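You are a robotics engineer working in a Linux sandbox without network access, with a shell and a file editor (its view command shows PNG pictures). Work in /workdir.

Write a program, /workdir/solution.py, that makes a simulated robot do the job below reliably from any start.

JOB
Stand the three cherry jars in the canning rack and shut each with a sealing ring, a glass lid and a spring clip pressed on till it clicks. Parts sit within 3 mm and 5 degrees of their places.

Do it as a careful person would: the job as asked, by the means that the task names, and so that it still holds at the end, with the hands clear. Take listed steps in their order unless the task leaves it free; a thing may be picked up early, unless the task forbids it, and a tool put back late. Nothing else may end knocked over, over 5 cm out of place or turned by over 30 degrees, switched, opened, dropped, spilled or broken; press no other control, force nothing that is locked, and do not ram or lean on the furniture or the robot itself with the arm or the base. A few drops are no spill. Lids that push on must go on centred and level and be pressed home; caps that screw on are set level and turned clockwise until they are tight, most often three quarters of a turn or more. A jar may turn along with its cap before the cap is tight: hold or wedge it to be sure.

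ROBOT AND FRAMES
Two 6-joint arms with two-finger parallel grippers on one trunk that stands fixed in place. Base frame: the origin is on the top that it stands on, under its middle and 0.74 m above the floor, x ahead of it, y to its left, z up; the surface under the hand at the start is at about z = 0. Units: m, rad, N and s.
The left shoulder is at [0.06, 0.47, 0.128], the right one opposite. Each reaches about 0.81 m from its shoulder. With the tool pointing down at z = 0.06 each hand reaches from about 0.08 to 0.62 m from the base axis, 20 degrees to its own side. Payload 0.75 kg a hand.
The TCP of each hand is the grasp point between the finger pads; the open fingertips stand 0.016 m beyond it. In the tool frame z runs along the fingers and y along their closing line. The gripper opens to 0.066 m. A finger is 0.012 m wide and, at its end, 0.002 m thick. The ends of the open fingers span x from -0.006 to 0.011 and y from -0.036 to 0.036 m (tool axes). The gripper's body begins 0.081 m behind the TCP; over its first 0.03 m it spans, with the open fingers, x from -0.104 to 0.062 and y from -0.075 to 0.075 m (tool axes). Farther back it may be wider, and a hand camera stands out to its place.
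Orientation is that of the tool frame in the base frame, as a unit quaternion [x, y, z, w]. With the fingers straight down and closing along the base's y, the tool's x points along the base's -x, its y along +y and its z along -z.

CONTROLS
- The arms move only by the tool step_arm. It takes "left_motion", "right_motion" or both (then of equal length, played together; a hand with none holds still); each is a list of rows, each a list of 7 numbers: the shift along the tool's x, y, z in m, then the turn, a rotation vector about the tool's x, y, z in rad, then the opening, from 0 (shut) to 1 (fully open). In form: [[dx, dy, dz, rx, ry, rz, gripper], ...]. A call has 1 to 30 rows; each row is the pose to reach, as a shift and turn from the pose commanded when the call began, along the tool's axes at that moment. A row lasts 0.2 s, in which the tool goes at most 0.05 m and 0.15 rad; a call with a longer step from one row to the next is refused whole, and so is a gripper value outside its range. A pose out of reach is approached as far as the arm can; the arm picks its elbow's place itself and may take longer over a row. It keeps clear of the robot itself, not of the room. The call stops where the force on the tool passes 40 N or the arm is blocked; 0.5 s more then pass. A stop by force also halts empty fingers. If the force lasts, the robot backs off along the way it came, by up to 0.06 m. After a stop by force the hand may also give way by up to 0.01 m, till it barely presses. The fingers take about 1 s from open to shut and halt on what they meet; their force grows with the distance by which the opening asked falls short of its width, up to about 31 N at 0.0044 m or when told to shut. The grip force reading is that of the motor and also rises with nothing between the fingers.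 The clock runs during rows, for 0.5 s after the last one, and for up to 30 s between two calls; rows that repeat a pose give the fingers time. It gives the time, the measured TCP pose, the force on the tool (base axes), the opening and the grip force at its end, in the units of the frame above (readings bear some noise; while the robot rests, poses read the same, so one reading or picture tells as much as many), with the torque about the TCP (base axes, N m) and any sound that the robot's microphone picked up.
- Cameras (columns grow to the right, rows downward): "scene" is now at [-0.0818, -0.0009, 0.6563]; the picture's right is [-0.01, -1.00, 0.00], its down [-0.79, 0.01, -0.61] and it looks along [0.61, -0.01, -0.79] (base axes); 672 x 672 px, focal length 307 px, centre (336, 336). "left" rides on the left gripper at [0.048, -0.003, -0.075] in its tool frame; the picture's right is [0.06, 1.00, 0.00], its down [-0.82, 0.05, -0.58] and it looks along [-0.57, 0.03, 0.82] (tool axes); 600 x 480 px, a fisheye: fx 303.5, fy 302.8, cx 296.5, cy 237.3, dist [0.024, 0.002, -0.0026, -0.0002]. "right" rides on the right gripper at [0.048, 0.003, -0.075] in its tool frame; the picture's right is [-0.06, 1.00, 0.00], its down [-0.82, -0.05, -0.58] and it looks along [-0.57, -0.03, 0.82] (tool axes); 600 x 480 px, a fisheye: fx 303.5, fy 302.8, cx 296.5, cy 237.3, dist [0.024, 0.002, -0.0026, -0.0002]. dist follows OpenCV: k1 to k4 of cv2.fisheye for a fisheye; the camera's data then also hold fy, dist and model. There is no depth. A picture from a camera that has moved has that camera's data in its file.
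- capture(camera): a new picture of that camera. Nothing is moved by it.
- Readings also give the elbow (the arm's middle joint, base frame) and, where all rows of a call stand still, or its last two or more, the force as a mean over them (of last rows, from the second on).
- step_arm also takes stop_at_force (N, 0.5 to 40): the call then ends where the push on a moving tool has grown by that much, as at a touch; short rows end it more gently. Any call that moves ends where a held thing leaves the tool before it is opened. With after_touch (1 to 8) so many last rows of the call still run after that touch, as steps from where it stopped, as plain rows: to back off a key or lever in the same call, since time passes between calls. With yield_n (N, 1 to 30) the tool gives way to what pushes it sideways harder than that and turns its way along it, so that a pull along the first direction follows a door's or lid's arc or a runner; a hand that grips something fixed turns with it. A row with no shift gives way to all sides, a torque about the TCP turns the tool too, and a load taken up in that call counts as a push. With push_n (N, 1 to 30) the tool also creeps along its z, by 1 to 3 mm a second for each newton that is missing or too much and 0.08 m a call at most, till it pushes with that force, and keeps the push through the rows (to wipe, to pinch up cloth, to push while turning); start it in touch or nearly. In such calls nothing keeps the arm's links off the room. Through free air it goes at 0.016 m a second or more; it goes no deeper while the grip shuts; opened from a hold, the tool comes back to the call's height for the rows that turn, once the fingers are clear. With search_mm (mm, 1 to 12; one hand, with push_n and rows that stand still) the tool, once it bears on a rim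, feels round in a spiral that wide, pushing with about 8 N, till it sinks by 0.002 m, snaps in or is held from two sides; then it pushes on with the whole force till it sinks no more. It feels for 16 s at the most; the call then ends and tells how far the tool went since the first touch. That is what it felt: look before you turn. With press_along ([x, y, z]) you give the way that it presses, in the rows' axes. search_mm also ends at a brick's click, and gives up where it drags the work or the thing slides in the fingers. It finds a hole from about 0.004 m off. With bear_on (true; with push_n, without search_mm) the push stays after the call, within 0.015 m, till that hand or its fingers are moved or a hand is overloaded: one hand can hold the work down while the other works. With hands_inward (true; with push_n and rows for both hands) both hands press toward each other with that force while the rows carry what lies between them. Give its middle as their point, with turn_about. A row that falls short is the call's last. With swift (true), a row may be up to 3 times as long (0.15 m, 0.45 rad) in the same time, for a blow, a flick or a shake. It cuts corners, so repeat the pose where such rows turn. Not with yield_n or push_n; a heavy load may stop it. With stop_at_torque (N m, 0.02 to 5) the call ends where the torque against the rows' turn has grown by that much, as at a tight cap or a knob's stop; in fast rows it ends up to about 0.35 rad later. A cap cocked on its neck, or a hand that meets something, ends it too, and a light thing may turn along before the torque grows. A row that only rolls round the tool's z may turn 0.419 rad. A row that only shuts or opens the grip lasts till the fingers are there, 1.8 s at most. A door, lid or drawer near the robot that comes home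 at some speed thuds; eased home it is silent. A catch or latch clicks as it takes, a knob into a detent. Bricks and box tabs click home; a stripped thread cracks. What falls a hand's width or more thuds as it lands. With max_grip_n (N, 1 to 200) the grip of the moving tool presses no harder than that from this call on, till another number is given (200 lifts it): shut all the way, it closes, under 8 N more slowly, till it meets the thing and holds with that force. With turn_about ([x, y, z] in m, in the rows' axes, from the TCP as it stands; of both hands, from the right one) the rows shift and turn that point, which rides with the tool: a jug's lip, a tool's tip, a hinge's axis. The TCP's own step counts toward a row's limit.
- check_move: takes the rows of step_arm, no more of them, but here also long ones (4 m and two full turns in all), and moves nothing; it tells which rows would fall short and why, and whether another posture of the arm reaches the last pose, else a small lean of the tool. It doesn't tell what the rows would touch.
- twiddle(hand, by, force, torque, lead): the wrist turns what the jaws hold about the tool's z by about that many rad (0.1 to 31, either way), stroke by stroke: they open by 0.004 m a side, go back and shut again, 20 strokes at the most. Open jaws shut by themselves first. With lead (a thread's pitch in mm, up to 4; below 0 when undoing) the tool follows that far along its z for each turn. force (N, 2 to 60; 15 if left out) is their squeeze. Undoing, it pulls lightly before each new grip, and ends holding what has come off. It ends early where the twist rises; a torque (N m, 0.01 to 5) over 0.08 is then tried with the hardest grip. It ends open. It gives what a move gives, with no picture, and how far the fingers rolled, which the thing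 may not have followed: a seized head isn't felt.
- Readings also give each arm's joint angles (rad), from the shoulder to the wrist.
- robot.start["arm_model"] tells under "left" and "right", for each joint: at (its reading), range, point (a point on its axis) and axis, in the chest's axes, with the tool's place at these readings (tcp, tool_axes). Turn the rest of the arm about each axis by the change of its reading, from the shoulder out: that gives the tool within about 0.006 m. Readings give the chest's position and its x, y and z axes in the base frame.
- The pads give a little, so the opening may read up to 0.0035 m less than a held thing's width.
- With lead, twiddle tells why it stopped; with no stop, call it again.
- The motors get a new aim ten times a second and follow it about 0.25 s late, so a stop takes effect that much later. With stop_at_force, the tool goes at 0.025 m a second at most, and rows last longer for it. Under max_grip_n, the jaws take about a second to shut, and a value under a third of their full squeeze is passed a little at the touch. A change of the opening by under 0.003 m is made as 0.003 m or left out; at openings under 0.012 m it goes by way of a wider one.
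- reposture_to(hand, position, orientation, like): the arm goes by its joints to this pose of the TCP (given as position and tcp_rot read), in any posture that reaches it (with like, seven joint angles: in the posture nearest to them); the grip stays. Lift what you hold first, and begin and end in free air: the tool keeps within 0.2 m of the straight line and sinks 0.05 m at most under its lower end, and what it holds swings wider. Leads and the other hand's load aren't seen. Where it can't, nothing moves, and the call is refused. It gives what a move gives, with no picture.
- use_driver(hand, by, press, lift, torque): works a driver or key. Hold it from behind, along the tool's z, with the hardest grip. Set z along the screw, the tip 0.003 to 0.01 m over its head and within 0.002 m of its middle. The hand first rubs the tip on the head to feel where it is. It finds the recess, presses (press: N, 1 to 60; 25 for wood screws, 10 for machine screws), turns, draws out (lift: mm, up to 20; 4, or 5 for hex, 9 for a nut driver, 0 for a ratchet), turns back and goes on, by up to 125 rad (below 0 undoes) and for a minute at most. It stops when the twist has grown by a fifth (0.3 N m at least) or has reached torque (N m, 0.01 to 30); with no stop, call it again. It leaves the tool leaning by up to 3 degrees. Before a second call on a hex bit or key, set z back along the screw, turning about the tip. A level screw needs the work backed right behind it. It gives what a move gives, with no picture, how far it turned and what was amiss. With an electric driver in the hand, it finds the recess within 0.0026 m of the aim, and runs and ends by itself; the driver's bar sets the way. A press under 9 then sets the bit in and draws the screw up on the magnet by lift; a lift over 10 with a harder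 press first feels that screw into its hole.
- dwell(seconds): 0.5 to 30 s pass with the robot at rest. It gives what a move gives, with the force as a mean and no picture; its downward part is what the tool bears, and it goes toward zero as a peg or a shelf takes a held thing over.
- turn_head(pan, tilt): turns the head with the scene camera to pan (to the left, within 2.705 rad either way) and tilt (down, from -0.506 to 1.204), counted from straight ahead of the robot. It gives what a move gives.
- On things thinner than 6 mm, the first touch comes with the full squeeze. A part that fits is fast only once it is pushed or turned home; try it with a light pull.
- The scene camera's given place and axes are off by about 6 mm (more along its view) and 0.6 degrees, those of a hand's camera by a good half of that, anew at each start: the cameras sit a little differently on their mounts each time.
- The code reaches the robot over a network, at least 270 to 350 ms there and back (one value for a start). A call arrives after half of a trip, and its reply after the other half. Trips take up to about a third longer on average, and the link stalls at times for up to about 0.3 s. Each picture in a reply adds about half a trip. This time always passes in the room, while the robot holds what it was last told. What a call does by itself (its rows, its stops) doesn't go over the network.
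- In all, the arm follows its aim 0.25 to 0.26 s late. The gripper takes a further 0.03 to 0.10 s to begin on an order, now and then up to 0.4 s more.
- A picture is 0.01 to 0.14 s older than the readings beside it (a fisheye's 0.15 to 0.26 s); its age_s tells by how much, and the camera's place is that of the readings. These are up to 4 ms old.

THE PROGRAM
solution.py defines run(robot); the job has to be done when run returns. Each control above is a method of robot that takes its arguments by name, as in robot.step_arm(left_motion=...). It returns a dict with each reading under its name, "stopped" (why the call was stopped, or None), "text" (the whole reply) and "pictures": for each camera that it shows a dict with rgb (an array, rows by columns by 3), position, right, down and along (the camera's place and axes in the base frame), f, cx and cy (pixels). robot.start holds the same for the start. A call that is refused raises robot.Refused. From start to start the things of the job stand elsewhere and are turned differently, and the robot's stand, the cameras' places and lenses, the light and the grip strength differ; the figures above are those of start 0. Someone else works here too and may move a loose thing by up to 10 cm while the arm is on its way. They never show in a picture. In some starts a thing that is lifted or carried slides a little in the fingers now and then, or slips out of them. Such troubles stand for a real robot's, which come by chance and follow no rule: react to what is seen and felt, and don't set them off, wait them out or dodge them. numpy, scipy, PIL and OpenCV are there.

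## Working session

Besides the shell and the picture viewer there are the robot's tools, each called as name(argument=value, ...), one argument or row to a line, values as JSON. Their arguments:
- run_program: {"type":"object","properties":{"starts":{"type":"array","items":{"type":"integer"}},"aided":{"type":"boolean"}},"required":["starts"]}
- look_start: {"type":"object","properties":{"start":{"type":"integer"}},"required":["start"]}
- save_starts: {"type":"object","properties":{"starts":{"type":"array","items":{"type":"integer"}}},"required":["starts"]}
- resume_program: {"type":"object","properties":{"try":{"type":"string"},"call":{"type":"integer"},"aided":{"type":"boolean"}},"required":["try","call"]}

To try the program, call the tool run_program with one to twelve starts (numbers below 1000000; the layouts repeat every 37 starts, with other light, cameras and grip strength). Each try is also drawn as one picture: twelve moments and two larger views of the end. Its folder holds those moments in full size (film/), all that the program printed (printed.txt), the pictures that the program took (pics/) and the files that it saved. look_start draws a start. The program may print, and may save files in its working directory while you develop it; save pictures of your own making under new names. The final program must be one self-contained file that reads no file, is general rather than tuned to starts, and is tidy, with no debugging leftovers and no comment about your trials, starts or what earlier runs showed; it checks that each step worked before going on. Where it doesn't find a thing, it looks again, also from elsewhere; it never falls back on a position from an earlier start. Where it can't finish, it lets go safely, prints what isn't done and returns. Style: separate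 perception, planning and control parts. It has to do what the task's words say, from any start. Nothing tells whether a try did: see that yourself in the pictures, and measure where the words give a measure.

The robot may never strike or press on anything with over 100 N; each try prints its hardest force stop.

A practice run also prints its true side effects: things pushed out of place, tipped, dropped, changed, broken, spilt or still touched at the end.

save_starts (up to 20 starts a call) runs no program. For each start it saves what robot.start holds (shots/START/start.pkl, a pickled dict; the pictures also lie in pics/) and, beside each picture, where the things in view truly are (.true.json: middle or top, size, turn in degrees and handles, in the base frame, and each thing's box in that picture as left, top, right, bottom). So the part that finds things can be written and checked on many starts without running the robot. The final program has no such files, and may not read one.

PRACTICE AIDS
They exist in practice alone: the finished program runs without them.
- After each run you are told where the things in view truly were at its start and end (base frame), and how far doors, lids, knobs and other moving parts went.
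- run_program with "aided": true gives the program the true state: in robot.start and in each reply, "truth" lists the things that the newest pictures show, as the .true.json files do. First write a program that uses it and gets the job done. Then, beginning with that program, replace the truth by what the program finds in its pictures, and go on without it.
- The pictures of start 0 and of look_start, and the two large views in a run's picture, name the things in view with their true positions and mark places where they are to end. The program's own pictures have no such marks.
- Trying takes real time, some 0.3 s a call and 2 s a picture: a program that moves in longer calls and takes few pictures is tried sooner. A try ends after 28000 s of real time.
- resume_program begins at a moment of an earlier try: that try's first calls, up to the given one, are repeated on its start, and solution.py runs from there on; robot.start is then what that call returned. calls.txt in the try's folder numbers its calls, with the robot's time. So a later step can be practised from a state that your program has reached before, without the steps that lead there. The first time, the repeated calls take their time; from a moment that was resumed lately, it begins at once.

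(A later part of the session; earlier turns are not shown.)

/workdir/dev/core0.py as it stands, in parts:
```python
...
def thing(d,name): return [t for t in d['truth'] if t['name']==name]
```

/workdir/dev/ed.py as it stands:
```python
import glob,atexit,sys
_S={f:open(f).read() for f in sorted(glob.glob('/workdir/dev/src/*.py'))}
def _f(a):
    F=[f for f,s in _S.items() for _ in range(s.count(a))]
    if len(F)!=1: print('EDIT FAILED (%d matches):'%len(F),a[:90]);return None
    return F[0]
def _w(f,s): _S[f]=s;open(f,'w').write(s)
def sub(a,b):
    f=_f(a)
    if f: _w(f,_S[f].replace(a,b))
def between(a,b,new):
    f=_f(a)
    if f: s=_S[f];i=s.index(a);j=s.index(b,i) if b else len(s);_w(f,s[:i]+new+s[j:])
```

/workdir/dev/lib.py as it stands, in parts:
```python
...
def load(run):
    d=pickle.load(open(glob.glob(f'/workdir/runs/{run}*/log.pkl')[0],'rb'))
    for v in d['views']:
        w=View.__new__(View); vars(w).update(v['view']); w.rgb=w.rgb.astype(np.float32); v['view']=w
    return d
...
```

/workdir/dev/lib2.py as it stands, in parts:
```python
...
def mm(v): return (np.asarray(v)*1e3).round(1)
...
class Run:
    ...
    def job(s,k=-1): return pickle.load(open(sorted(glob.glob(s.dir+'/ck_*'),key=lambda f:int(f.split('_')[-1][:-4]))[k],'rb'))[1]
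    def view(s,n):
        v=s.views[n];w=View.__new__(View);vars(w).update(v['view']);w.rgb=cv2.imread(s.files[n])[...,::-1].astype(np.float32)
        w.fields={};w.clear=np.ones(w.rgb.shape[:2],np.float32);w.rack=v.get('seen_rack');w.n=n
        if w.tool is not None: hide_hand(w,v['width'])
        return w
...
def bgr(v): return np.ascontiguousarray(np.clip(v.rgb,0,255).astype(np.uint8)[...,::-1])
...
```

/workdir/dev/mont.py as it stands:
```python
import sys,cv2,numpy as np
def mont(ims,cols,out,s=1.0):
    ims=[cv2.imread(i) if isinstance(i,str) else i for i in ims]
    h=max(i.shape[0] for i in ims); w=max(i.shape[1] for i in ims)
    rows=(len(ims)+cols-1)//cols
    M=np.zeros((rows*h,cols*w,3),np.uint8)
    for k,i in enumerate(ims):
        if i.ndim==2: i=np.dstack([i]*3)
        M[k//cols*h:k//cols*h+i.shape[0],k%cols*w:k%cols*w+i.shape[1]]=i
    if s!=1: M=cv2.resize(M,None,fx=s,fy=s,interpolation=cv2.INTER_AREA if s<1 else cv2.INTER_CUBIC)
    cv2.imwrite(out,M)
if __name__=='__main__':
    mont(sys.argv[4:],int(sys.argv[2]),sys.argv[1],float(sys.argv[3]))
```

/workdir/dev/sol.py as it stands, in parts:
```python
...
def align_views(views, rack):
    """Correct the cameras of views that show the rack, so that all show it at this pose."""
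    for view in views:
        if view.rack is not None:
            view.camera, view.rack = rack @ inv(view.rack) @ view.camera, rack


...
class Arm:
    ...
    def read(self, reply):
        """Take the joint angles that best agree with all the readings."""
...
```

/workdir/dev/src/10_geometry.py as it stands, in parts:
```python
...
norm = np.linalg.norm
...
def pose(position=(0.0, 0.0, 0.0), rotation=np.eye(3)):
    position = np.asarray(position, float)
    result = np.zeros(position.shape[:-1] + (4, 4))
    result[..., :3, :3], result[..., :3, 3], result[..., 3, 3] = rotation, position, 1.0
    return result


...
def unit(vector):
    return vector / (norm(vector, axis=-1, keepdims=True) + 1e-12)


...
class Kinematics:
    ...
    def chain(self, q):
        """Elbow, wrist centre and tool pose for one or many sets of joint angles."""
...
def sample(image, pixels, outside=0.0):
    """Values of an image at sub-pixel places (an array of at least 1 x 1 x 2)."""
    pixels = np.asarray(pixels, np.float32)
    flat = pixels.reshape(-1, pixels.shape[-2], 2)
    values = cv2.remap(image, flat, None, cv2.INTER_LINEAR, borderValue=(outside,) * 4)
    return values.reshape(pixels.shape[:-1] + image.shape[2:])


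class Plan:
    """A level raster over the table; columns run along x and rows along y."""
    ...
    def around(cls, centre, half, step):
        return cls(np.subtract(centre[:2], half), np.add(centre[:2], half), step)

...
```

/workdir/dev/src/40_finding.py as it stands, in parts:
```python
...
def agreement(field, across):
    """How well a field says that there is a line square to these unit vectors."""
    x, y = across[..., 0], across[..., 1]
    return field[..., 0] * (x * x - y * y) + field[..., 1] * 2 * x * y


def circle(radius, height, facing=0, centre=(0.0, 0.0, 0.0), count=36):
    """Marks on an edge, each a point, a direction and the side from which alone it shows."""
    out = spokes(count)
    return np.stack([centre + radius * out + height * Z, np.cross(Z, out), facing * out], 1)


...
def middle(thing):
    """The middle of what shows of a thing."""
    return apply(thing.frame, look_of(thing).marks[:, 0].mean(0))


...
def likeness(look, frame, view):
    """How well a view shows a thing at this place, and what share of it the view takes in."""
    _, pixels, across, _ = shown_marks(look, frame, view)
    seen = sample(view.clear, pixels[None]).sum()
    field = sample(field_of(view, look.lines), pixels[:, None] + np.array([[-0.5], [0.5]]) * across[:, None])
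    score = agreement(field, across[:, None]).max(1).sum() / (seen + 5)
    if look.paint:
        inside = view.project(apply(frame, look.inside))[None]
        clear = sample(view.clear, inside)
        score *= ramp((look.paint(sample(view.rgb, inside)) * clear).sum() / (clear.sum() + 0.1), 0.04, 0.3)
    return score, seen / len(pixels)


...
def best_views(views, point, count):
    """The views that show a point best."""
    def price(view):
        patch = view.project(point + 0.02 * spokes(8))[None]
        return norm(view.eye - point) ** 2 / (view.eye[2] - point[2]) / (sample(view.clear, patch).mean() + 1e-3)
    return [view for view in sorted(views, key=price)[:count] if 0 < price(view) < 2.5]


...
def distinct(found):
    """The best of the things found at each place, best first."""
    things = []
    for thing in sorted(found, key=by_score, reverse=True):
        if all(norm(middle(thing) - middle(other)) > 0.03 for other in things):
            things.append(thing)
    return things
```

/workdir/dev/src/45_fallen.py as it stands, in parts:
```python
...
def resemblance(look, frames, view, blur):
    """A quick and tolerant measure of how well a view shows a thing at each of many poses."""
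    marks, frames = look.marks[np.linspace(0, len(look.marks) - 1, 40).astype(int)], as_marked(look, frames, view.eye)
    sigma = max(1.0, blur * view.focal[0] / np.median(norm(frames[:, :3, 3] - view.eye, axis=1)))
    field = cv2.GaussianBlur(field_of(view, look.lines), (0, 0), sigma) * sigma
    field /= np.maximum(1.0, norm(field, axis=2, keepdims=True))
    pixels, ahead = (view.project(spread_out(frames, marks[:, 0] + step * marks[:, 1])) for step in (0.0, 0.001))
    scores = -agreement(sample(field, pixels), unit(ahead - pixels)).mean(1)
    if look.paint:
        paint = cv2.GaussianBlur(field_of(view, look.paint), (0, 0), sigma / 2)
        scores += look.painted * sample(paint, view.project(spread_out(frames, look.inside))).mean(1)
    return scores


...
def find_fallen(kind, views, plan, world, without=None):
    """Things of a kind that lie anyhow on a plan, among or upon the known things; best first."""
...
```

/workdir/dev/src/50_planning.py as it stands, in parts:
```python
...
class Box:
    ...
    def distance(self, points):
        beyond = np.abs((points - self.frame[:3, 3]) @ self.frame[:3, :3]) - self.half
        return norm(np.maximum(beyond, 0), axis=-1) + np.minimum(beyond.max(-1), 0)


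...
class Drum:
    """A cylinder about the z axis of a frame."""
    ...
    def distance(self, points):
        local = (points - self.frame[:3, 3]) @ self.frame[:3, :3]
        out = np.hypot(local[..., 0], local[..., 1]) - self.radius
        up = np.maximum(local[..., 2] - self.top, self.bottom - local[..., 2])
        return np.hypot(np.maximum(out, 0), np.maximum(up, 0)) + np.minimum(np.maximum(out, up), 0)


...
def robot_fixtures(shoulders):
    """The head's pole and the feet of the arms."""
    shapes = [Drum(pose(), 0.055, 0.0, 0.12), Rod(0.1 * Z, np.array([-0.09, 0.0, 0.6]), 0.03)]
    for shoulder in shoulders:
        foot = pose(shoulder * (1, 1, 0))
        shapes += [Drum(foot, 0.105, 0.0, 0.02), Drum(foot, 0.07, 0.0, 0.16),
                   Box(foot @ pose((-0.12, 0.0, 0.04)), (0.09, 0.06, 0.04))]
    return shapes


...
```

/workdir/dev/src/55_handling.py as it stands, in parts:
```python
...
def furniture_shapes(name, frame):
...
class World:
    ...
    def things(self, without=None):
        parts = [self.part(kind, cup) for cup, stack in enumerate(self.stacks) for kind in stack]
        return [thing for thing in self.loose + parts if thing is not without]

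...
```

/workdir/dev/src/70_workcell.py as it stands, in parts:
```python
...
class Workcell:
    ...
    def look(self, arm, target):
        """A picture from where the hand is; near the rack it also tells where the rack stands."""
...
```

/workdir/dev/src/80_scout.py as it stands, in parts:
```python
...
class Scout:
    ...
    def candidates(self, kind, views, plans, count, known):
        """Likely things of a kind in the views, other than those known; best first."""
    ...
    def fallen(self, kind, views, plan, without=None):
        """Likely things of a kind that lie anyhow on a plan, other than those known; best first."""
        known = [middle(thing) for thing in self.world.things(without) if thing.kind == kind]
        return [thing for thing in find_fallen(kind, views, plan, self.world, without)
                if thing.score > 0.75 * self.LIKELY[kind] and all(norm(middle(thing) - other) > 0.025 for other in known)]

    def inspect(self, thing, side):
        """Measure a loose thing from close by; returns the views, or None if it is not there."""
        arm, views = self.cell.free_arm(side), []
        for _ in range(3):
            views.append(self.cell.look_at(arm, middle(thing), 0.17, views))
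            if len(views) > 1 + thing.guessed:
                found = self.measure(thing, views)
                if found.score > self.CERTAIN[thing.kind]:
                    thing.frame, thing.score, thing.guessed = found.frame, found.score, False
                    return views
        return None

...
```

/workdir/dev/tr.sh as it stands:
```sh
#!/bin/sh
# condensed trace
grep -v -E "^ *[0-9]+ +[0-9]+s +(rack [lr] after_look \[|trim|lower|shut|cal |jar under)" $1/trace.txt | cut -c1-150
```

```bash
cd /workdir && sh dev/tr.sh runs/037_start83 | awk '/did not close/{f=1} f{print p} {p=$0}' | grep -v -E "carry len|=====|   rack|   press|   held" | cut -c1-125| grep -v "clip . None" | head -32; cd dev; python3 - <<'E'
exec(open('/workdir/dev/lib2.py').read())
R=Run('037_start86');J=R.job();arm=J.cell.arms['right']
for n in (1020,1133,1136,1210,1230,1233):
    for m in (n-1,n):
      if m in R.log and 'right_position' in R.log[m][3]:
        rep=R.log[m][3];arm.read(rep);e,w,t=arm.nominal.chain(arm.q);print(m,'q',np.round(arm.q,2).tolist(),'elbow',mm(e).round(),'wrist',mm(w).round(),'tcp',mm(t[:3,3]).round(),rep['right_wrist_force'])
sc=[n for n,v in R.views.items() if v['side']=='scene'];ns=[n for n,v in R.views.items() if v['side']=='right' and 1100<n<1135]
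mont([bgr(R.view(sc[0]))[:480,:600]]+[bgr(R.view(n)) for n in ns[:5]],3,'/workdir/v/a.png',.7)
E
```

```text
 781 1977s move left g1 final cost 0.26 lean 19/12
 790 2008s TROUBLE the fingers did not close on it as they should ['advance', 'pick']
 797 2020s inspect clip l 2 0.33 at [177. 696.  16.] tilt 25
 797 2020s move left g73 stage [223.9 244.6] cost 4.32 lean 50/52
 801 2050s TROUBLE it has moved ['pick', 'confirm']
 807 2071s inspect clip l 2 0.34 at [204. 678.  35.] tilt 25
 807 2071s move left g2 final cost 0.31 lean 19/12
 816 2099s TROUBLE the fingers did not close on it as they should ['advance', 'pick']
 826 2125s TROUBLE it is not where it was seen ['advance', 'prepare']
 826 2125s SEARCH clip [202.3 675.9  41. ]
 826 2125s survey 3
 863 2244s survey 14
 946 2466s TROUBLE no clip is to be found ['recover', 'search']
 946 2466s SEARCH clip None
 946 2466s survey 14
1031 2714s TROUBLE no clip is to be found ['recover', 'search']
1031 2714s SEARCH clip None
1031 2714s survey 14
1110 2927s TROUBLE no clip is to be found ['recover', 'search']
1110 2927s SEARCH clip None
1110 2927s survey 14
1191 3154s TROUBLE no clip is to be found ['recover', 'search']
1191 3154s SEARCH clip None
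1191 3154s survey 14
1243 3280s inspect clip l 3 0.48 at [178. 141.  21.] tilt 0
1243 3280s FOUND at [178. 141.  21.] tilt 0
1249 3315s inspect clip l 2 0.50 at [178. 141.  20.] tilt 0
1249 3315s move left g73 stage [154.1 139. ] cost 3.30 lean 38/52
1259 3353s picked w 3.5 hold [-0.1  0.  -1.3]
1273 3390s inspect clip l 2 0.60 at [159. 140.   7.] tilt 1 err [-0.6 -2.1  0.4] T(tilt 90 z [ 0. 14.])
1273 3390s move left g7 stage [160. 140.] cost 1.40 lean 46/45
1281 3415s picked w 21.0 hold [-0.3  0.  -0.3]
1019 q [-0.84, 0.16, 2.01, 0.53, 1.47, -1.48] elbow [ 131. -550.  415.] wrist [ 296. -734.  245.] tcp [ 317. -607.   93.] [2.3, 10.9, 8.4]
1020 q [-0.84, 0.16, 2.01, 0.53, 1.48, -1.47] elbow [ 131. -550.  414.] wrist [ 296. -735.  245.] tcp [ 317. -607.   93.] [1.3, -0.6, -1.4]
1133 q [-1.53, -0.25, 2.34, 0.15, 1.5, -0.9] elbow [  59. -453.  433.] wrist [  70. -713.  284.] tcp [  97. -625.  106.] [0.7, -1.4, -0.6]
1135 q [-1.53, -0.25, 2.34, 0.15, 1.5, -0.9] elbow [  59. -453.  433.] wrist [  70. -713.  284.] tcp [  97. -625.  106.] [0.3, -1.1, 0.1]
1136 q [-1.52, -0.25, 2.35, 0.16, 1.5, -0.89] elbow [  59. -454.  433.] wrist [  73. -712.  282.] tcp [  99. -625.  105.] [-0.1, 1.6, -0.3]
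1210 q [-0.86, 0.12, 2.02, -0.02, 1.59, -1.99] elbow [ 121. -541.  419.] wrist [ 287. -732.  258.] tcp [ 211. -652.   92.] [3.2, -2.6, 1.5]
1230 q [-1.17, -0.07, 2.21, 0.39, 1.43, -1.61] elbow [  75. -506.  431.] wrist [ 175. -738.  270.] tcp [ 214. -639.  100.] [-1.6, 3.0, -1.0]
1232 q [-1.17, -0.07, 2.21, 0.39, 1.43, -1.61] elbow [  75. -506.  431.] wrist [ 175. -738.  270.] tcp [ 214. -639.  100.] [0.1, 1.0, -0.7]
1233 q [-1.15, -0.06, 2.21, 0.38, 1.4, -1.21] elbow [  76. -507.  431.] wrist [ 179. -737.  269.] tcp [ 217. -643.   98.] [0.5, 0.7, -0.7]
```

View /workdir/v/a.png

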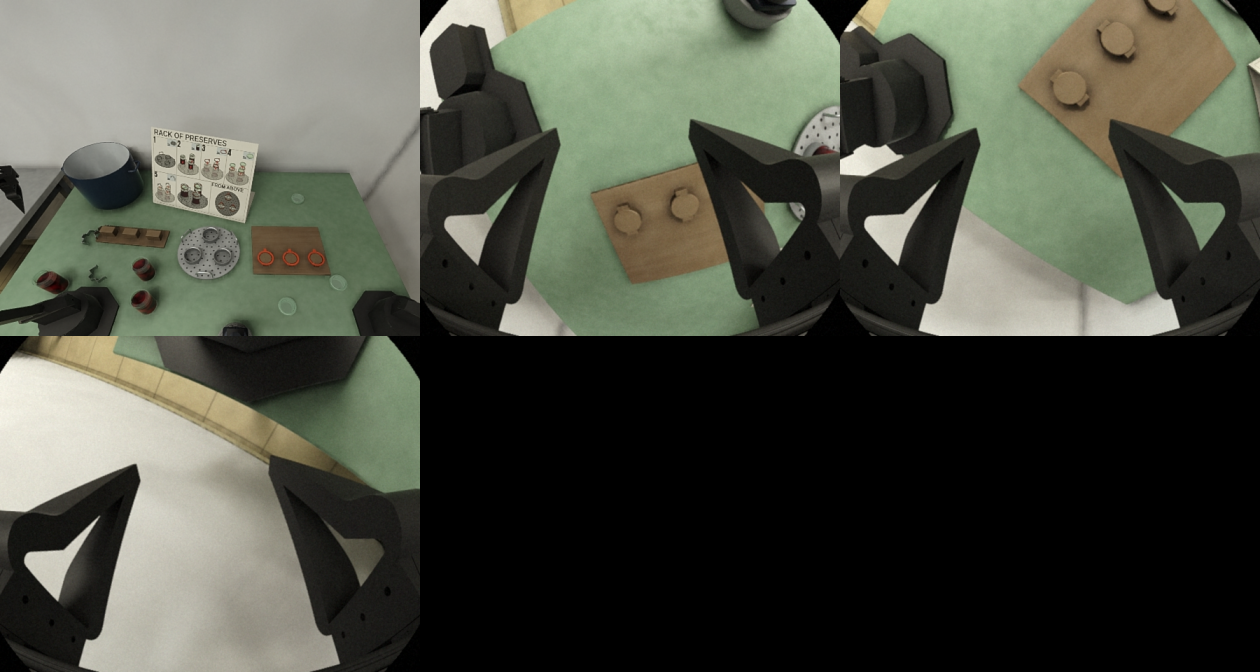

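```bash
cd /workdir && python3 - <<'E'
exec(open('/workdir/dev/ed.py').read())
sub('''def circle(radius, height, facing=0,''','''def variety(agreements, across):
    """Near one where the lines that are found run all ways, and nil where they run alike, as on any straight edge."""
    weights, doubled = np.maximum(agreements, 1e-3) ** 2, (across[..., 0] + 1j * across[..., 1]) ** 2
    return np.sqrt(np.maximum(0, 1 - np.abs((weights * doubled).sum(-1) / weights.sum(-1)) ** 2))


def circle(radius, height, facing=0,''')
sub('''    score = agreement(field, across[:, None]).max(1).sum() / (seen + 5)
''','''    agreements = agreement(field, across[:, None]).max(1)
    score = agreements.sum() / (seen + 5) * (variety(agreements, across) if look.tilt else 1.0)
''')
sub('''    scores = -agreement(sample(field, pixels), unit(ahead - pixels)).mean(1)
''','''    along = unit(ahead - pixels)
    agreements = -agreement(sample(field, pixels), along)
    scores = agreements.mean(1) * variety(agreements, along)
''')
sub('''    """The head's pole and the feet of the arms."""
    shapes = [''','''    """The bounds of the space over the table, the head's pole and the feet of the arms."""
    shapes = [Box(pose(centre), (1.0, 1.0, 1.0)) for centre in (1.78 * X, -1.35 * X, 1.75 * Y, -1.75 * Y)]
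    shapes += [''')
between('''        known = [middle(thing) for thing in self.world.things(without)''','''    def inspect(''','''        barred = self.cell.fixtures + [shape for name in self.world.furniture.keys() & {"pot", "leaflet"}
                                       for shape in furniture_shapes(name, self.world.furniture[name])]
        barred += [Drum(pose(middle(thing)), 0.015, -0.015, 0.015) for thing in self.world.things(without) if thing.kind == kind]
        return [thing for thing in find_fallen(kind, views, plan, self.world, without)
                if thing.score > 0.75 * self.LIKELY[kind] and min(shape.distance(middle(thing)) for shape in barred) > 0.008]

''')
E
cd dev; cat > f7.py <<'E'
exec(open('/workdir/dev/lib2.py').read())
import time,multiprocessing as mp
cv2.setNumThreads(1)
def job_at(R,n):
    f=max((f for f in glob.glob(R.dir+'/ck_*') if int(f.split('_')[-1][:-4])<=n),key=lambda f:int(f.split('_')[-1][:-4]));J=pickle.load(open(f,'rb'))[1]
    J.cell.fixtures=robot_fixtures([a.nominal.shoulder for a in J.cell.arms.values()]);return J
def one(a):
    run,n,cnt,kind,true=a;R=Run(run);J=job_at(R,n);S=J.scout;t=time.time()
    ns=[m for m,v in R.views.items() if m>n and 'survey' in ' '.join(v['tag'])][:cnt];V=[R.view(m) for m in ns];plans=[Plan.around(R.views[m]['target'],.17,.0015) for m in ns]
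    if cnt==3:
        align_views(V,J.world.rack);F=S.candidates(kind,V,plans,2,J.world.loose)+S.fallen(kind,V,Plan.around(J.world.missing.position,.14,.005))
    else:
        F=S.candidates(kind,V,plans,2,J.world.loose)
        for v,p in zip(V,plans): F+=S.fallen(kind,best_views(V,np.r_[p.xy.mean((0,1)),0.],3) or [v],p)
    print(run,n,cnt,'%.0fs'%(time.time()-t),*['%s%.2f(%d,%d,%d)'%('*'*int(norm(middle(f)[:2]*1e3-true)<25),f.score,*middle(f)*1e3) for f in distinct(F)[:6]],flush=True)
if __name__=='__main__':
    with mp.Pool(2) as P: P.map(one,eval(sys.argv[1]),1)
E
grep -E "SEARCH|FOUND" ../runs/037_start83/trace.txt | cut -c1-100 | head -8; python3 -c "
exec(open('/workdir/dev/lib2.py').read())
R=Run('037_start86');print([(n,v['tag']) for n,v in R.views.items() if 513<n<530])"
```

```text
 121  286s SEARCH jar [ 184.4 -146.8   37.2]
 139  330s FOUND at [ 175. -137.   27.] tilt 28 err [ 0.8 -0.8  0.1] T(tilt 88 z [-13.  68.])
 312  732s SEARCH ring [136.2 -46.2  32.4]
 331  782s FOUND at [ 132. -109.    2.] tilt 0 err [ 1.3 -1.5 -0.5] T(tilt 0 z [0. 3.])
 623 1520s SEARCH clip [175.2 134.1  47.3]
 642 1567s FOUND at [240. 189.   8.] tilt 2
 662 1636s SEARCH clip [139.9  40.6  61.7]
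 681 1674s FOUND at [155.  13.   7.] tilt 2
[(516, ['search', 'hints', 'survey']), (519, ['search', 'hints', 'survey']), (522, ['search', 'hints', 'survey']), (526, ['recover', 'search', 'inspect']), (529, ['recover', 'search', 'inspect'])]
```

```bash
cd /workdir; wc -l dev/src/*; cat dev/src/10_geometry* dev/src/20_parts*
```

```text
   312 dev/src/10_geometry.py
    46 dev/src/20_parts.py
   149 dev/src/30_calibration.py
   357 dev/src/40_finding.py
   117 dev/src/45_fallen.py
   317 dev/src/50_planning.py
   345 dev/src/55_handling.py
   253 dev/src/60_control.py
    92 dev/src/70_workcell.py
   226 dev/src/80_scout.py
   281 dev/src/90_job.py
  2495 total
"""Stand three cherry jars in the canning rack and shut each with ring, lid and clip.

Parts of the program: geometry, perception, planning, control and the job itself.
Units are metres, radians and newtons; poses are 4 x 4 matrices in the base frame.
"""
import copy
import itertools
from collections import Counter
from contextlib import suppress
from dataclasses import dataclass

import cv2
import numpy as np
from scipy import ndimage
from scipy.optimize import least_squares
from scipy.sparse import coo_matrix, csgraph
from scipy.spatial import cKDTree
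from scipy.spatial.transform import Rotation

# =====================================================================================
# Geometry
# =====================================================================================

X, Y, Z = np.eye(3)
SIDES = ("left", "right")
rad = np.radians
inv = np.linalg.inv
norm = np.linalg.norm


class Trouble(Exception):
    """A step that did not work out."""


def turn(axis, angle):
    """Rotation matrices about the x (0), y (1) or z (2) axis."""
    angle = np.asarray(angle, float)
    i, j = (axis + 1) % 3, (axis + 2) % 3
    matrix = np.zeros(angle.shape + (3, 3))
    matrix[..., axis, axis] = 1.0
    matrix[..., i, i] = matrix[..., j, j] = np.cos(angle)
    matrix[..., j, i] = np.sin(angle)
    matrix[..., i, j] = -matrix[..., j, i]
    return matrix


def from_rotvec(vector):
    return cv2.Rodrigues(np.array(vector, float))[0]


def to_rotvec(matrix):
    return Rotation.from_matrix(matrix[..., :3, :3]).as_rotvec()


def pose(position=(0.0, 0.0, 0.0), rotation=np.eye(3)):
    position = np.asarray(position, float)
    result = np.zeros(position.shape[:-1] + (4, 4))
    result[..., :3, :3], result[..., :3, 3], result[..., 3, 3] = rotation, position, 1.0
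    return result


def small_pose(six):
    """The pose for a shift (first three numbers) and a rotation vector (last three)."""
    return pose(six[:3], from_rotvec(six[3:]))


def flat_pose(x, y, z, yaw):
    return pose((x, y, z), turn(2, yaw))


def shifted(frame, shift):
    return pose(frame[:3, 3] + shift, frame[:3, :3])


def blend(first, second, share):
    rotation = from_rotvec(share * to_rotvec(first[:3, :3].T @ second[:3, :3]))
    return pose(first[:3, 3] + share * (second[:3, 3] - first[:3, 3]), first[:3, :3] @ rotation)


def apply(frame, points):
    return np.asarray(points, float) @ frame[:3, :3].T + frame[:3, 3]


def unit(vector):
    return vector / (norm(vector, axis=-1, keepdims=True) + 1e-12)


def wrap(angle, period=2 * np.pi):
    return (angle + period / 2) % period - period / 2


def bearing(vector):
    return np.arctan2(vector[1], vector[0])


def heading(angle):
    return np.stack([np.cos(angle), np.sin(angle), np.zeros_like(angle)], -1)


def spokes(count):
    """Level unit vectors all the way round."""
    return heading(np.arange(count) * 2 * np.pi / count)


def angle_between(first, second):
    return np.arccos(np.clip(unit(first) @ unit(second), -1.0, 1.0))


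def tool_axes(azimuth, lean=0.0):
    """Fingers down with the camera looking towards azimuth, the tips then leant that way."""
    return turn(2, azimuth) @ turn(1, np.pi - lean)


class Kinematics:
    """The nominal arm: waist, shoulder, elbow and a three-joint wrist."""

    UPPER_ARM = np.array([0.0595, 0.0, 0.3])
    FOREARM = 0.3
    HAND = 0.1997
    JOINTS = [0, 1, 3, 4, 5, 6]
    MASSES = ((1, 0.8), (2, 0.3), (3, 0.45), (5, 0.75))

    def __init__(self, start, side):
        model = start["arm_model"][side]
        self.shoulder = np.round(np.add(start["chest position"], model["point"][1]), 3)
        mirrored = np.sign(model["axis"][0][2])
        self.sign = np.array([mirrored, 1, 1, mirrored, 1, mirrored])
        self.low, self.high = np.array(model["range"])[self.JOINTS].T

    def chain(self, q):
        """Elbow, wrist centre and tool pose for one or many sets of joint angles."""
        q = np.asarray(q, float)
        waist = turn(2, q[..., 0])
        elbow = self.shoulder + waist @ turn(1, q[..., 1]) @ self.UPPER_ARM
        forearm = waist @ turn(1, q[..., 1] + q[..., 2])
        wrist = elbow + self.FOREARM * forearm[..., 2]
        hand = forearm @ turn(2, q[..., 3]) @ turn(1, q[..., 4]) @ turn(2, q[..., 5])
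        return elbow, wrist, pose(wrist + self.HAND * hand[..., 2], hand)

    def forward(self, q):
        return self.chain(q)[2]

    def inverse(self, tool):
        """Joint angles, elbow up and wrist bent down, for one or many poses; NaN if out of reach."""
        x, y, z = np.moveaxis(tool[..., :3, 3] - self.HAND * tool[..., :3, 2] - self.shoulder, -1, 0)
        upper, kink = norm(self.UPPER_ARM), np.arctan2(self.UPPER_ARM[0], self.UPPER_ARM[2])
        cosine = (x * x + y * y + z * z - upper ** 2 - self.FOREARM ** 2) / (2 * upper * self.FOREARM)
        bend = np.arccos(np.where(np.abs(cosine) <= 1, cosine, np.nan))
        waist, elbow = np.arctan2(y, x), bend + kink
        shoulder = np.arctan2(np.hypot(x, y), z) - kink - np.arctan2(
            self.FOREARM * np.sin(bend), upper + self.FOREARM * cosine)
        rest = turn(1, -shoulder - elbow) @ turn(2, -waist) @ tool[..., :3, :3]
        return np.stack([waist, shoulder, elbow, np.arctan2(rest[..., 1, 2], rest[..., 0, 2]),
                         np.arccos(np.clip(rest[..., 2, 2], -1, 1)),
                         np.arctan2(rest[..., 2, 1], -rest[..., 2, 0])], -1)

    def axes(self, q):
        """A point on each joint's axis, and the axes."""
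        elbow, wrist, tool = self.chain(q)
        waist = turn(2, q[0])
        forearm = waist @ turn(1, q[1] + q[2]) @ turn(2, q[3])
        return (np.array([self.shoulder, self.shoulder, elbow, elbow, wrist, wrist]),
                np.array([Z, waist[:, 1], waist[:, 1], forearm[:, 2], forearm[:, 1], tool[:3, 2]]))

    def levers(self, q, point):
        """How each joint moves a point of the hand (6 x 3)."""
        origins, axes = self.axes(q)
        return np.cross(axes, point - origins)

    def gravity(self, q, payload=0.0):
        """The torque that the arm's weight and a payload put on each joint."""
        elbow, wrist, tool = self.chain(q)
        origins, axes = self.axes(q)
        centres = ((self.shoulder + elbow) / 2, elbow + 0.35 * (wrist - elbow),
                   elbow + 0.75 * (wrist - elbow), tool[:3, 3] - 0.12 * tool[:3, 2], tool[:3, 3])
        torque = np.zeros(6)
        for (last, mass), centre in zip(self.MASSES + ((5, payload),), centres):
            torque[:last + 1] -= 9.81 * mass * np.cross(axes, centre - origins)[:last + 1, 2]
        return torque


class ArmModel:
    """The true arm: the nominal one with errors in joint zeros, footing and camera mount."""

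    SPREAD = np.array([0.02, 0.012, 0.012, 0.04, 0.03, 0.03]
                      + [0.004] * 3 + [0.01] * 3 + [0.0025] * 3 + [0.005] * 3)

    def __init__(self, start, side):
        self.nominal = Kinematics(start, side)
        read = pose(start[side + "_position"],
                    Rotation.from_quat(start[side + "_tcp_rot"]).as_matrix())
        self.given_mount = inv(read) @ given_camera(start["pictures"][side])
        self.set_errors(np.zeros(len(self.SPREAD)))

    def set_errors(self, errors):
        self.errors = np.array(errors)
        foot = pose(self.nominal.shoulder)
        self.footing = foot @ small_pose(errors[6:12]) @ inv(foot)
        self.mount = self.given_mount @ small_pose(errors[12:])

    def tool(self, q):
        return self.footing @ self.nominal.forward(q + self.errors[:6])

    def camera(self, q):
        return self.tool(q) @ self.mount

    def joints(self, tool):
        return self.nominal.inverse(inv(self.footing) @ tool) - self.errors[:6]


def given_camera(picture):
    axes = np.array([picture["right"], picture["down"], picture["along"]]).T
    return pose(picture["position"], Rotation.from_matrix(axes).as_matrix())


class View:
    """A picture with its lens, the pose of its camera and, where known, those of tool and rack."""

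    def __init__(self, picture, camera):
        self.rgb = np.asarray(picture["rgb"], np.float32)
        self.camera = camera
        self.centre = np.array([picture["cx"], picture["cy"]], float)
        self.focal = np.array([picture["f"], picture.get("fy", picture["f"])], float)
        self.fisheye = picture.get("dist")
        self.clear = np.ones(self.rgb.shape[:2], np.float32)
        self.fields = {}
        self.tool = self.rack = None

    @property
    def eye(self):
        return self.camera[:3, 3]

    def hide(self, points):
        """Leave out the part of the picture that a body with these corners covers."""
        hull = cv2.convexHull(np.rint(self.project(points)).astype(np.int32))
        cv2.fillConvexPoly(self.clear, hull, 0.0)
        cv2.polylines(self.clear, [hull], True, 0.0, 5)

    def _stretch(self, angle):
        k, square = self.fisheye, angle * angle
        return 1 + square * (k[0] + square * (k[1] + square * (k[2] + square * k[3])))

    def project(self, points, camera=None):
        camera = self.camera if camera is None else camera
        local = (np.asarray(points, float) - camera[:3, 3]) @ camera[:3, :3]
        if self.fisheye is None:
            scale = 1 / np.maximum(local[..., 2], 1e-6)
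        else:
            off_axis = np.hypot(local[..., 0], local[..., 1]) + 1e-12
            angle = np.arctan2(off_axis, local[..., 2])
            scale = angle * self._stretch(np.minimum(angle, 1.5)) / off_axis
        return self.centre + self.focal * local[..., :2] * scale[..., None]

    def rays(self, pixels):
        plane = (np.asarray(pixels, float) - self.centre) / self.focal
        radius = norm(plane, axis=-1, keepdims=True) + 1e-12
        if self.fisheye is None:
            angle = np.arctan(radius)
        else:
            angle = radius
            for _ in range(6):
                angle = radius / self._stretch(angle)
        local = np.concatenate([plane * np.sin(angle) / radius, np.cos(angle)], -1)
        return local @ self.camera[:3, :3].T

    def on_level(self, pixels, height):
        rays = self.rays(pixels)
        return self.eye + rays * ((height - self.eye[2]) / np.minimum(rays[..., 2:], -1e-3))


def sample(image, pixels, outside=0.0):
    """Values of an image at sub-pixel places (an array of at least 1 x 1 x 2)."""
    pixels = np.asarray(pixels, np.float32)
    flat = pixels.reshape(-1, pixels.shape[-2], 2)
    values = cv2.remap(image, flat, None, cv2.INTER_LINEAR, borderValue=(outside,) * 4)
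    return values.reshape(pixels.shape[:-1] + image.shape[2:])


class Plan:
    """A level raster over the table; columns run along x and rows along y."""

    def __init__(self, low, high, step):
        self.low, self.step = np.array(low[:2], float), step
        x, y = (np.arange(a, b, step) for a, b in zip(low[:2], high[:2]))
        self.xy = np.stack(np.meshgrid(x, y), -1)

    @classmethod
    def around(cls, centre, half, step):
        return cls(np.subtract(centre[:2], half), np.add(centre[:2], half), step)

    def points(self, height):
        return np.dstack([self.xy, np.full(self.xy.shape[:2], height)])

    def draw(self, view, image, height):
        """An image of a view as it looks from straight above on the level at this height."""
        return sample(image, view.project(self.points(height)))

    def blur(self, image, size):
        return cv2.GaussianBlur(image, (0, 0), size / self.step)

    def peaks(self, score, apart, least):
        """Places (x, y, score) of the local maxima, best first, to a fraction of a cell."""
        size = 2 * int(apart / self.step) + 1
        top = (score >= cv2.dilate(score, np.ones((size, size), np.uint8))) & (score > least)
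        top[[0, -1]] = top[:, [0, -1]] = False
        row, column = np.nonzero(top)
        here, shifts = score[row, column], []
        for down, across in ((0, 1), (1, 0)):
            before, after = score[row - down, column - across], score[row + down, column + across]
            shifts.append(0.5 * (before - after) / np.minimum(before - 2 * here + after, -1e-9))
        found = np.c_[self.xy[row, column] + self.step * np.transpose(shifts), here]
        return found[np.argsort(-here)]


# Sizes of the things.  Jar, ring and lid have their origin in the middle of the underside,
# the ring with its tab along x.  The clip spans x, with its origin under its shoulders.

RACK_RADIUS = 0.115
PLATE_TOP = 0.01
CUP_TOP, CUP_RADIUS = 0.03, 0.032
CUPS = 0.062 * heading(rad([90, 210, 330])) + PLATE_TOP * Z
HANDLES = rad([30, 150, 270])
HANDLE_OUT, HANDLE_HALF, HANDLE_TOP = 0.105, 0.028, 0.045
HOLES = np.concatenate([0.113 * share * spokes(6 * (k + 1)) + PLATE_TOP * Z
                        for k, share in enumerate((0.16, 0.36, 0.56, 0.74, 0.9))])
BOARD_TOP, PEG_SEAT = 0.008, 0.02
RING_BOARD, CLIP_BOARD = (0.135, 0.105), (0.135, 0.04)
PEGS = np.array([(x, -0.05, 0.0) for x in (-0.09, 0.0, 0.09)])
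BLOCK_HALF, BLOCK_TOP, BLOCK_PITCH = (0.025, 0.013), 0.038, 0.09
POT_RADIUS, POT_HEIGHT, POT_HANDLES = 0.122, 0.17, 0.157
LEAFLET_HALF, LEAFLET_DEPTH, LEAFLET_HEIGHT = 0.21, 0.193, 0.265

JAR_RADIUS, JAR_SHOULDER, JAR_FLANGE, JAR_HEIGHT = 0.028, 0.0634, 0.082, 0.085
JAR_MASS = 0.2
RING_INNER, RING_OUTER, RING_HEIGHT = 0.0232, 0.0285, 0.003
TAB_END, TAB_HALF = 0.0375, 0.005
LID_RADIUS, LID_PLUG, LID_HEIGHT = 0.028, 0.009, 0.019
CLIP_HALF, CLIP_HUMP, CLIP_STAND = 0.007, 0.014, 0.027
CLIP_SIDE = np.array([[0.008, 0.0134], [0.012, 0.0006], [0.0294, 0.0006], [0.0294, -0.0196],
                      [0.0286, -0.0211], [0.0333, -0.0264]])
CLIP_LINE = np.insert(np.r_[CLIP_SIDE[::-1] * (-1, 1), CLIP_SIDE], 1, 0.0, axis=1)

# How high above the jar's foot each part sits in the end.
SEATS = {"jar": 0.0, "ring": JAR_FLANGE, "lid": JAR_HEIGHT - LID_PLUG,
         "clip": JAR_HEIGHT - LID_PLUG + LID_HEIGHT}


@dataclass(eq=False)
class Thing:
    kind: str
    frame: np.ndarray
    score: float = 0.0
    guessed: bool = False  # whether it is still unsure which way up it lies
    failed: tuple = ()  # the tool's axes in tries at picking it up that came to nothing

    @property
    def position(self):
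        return self.frame[:3, 3]
```

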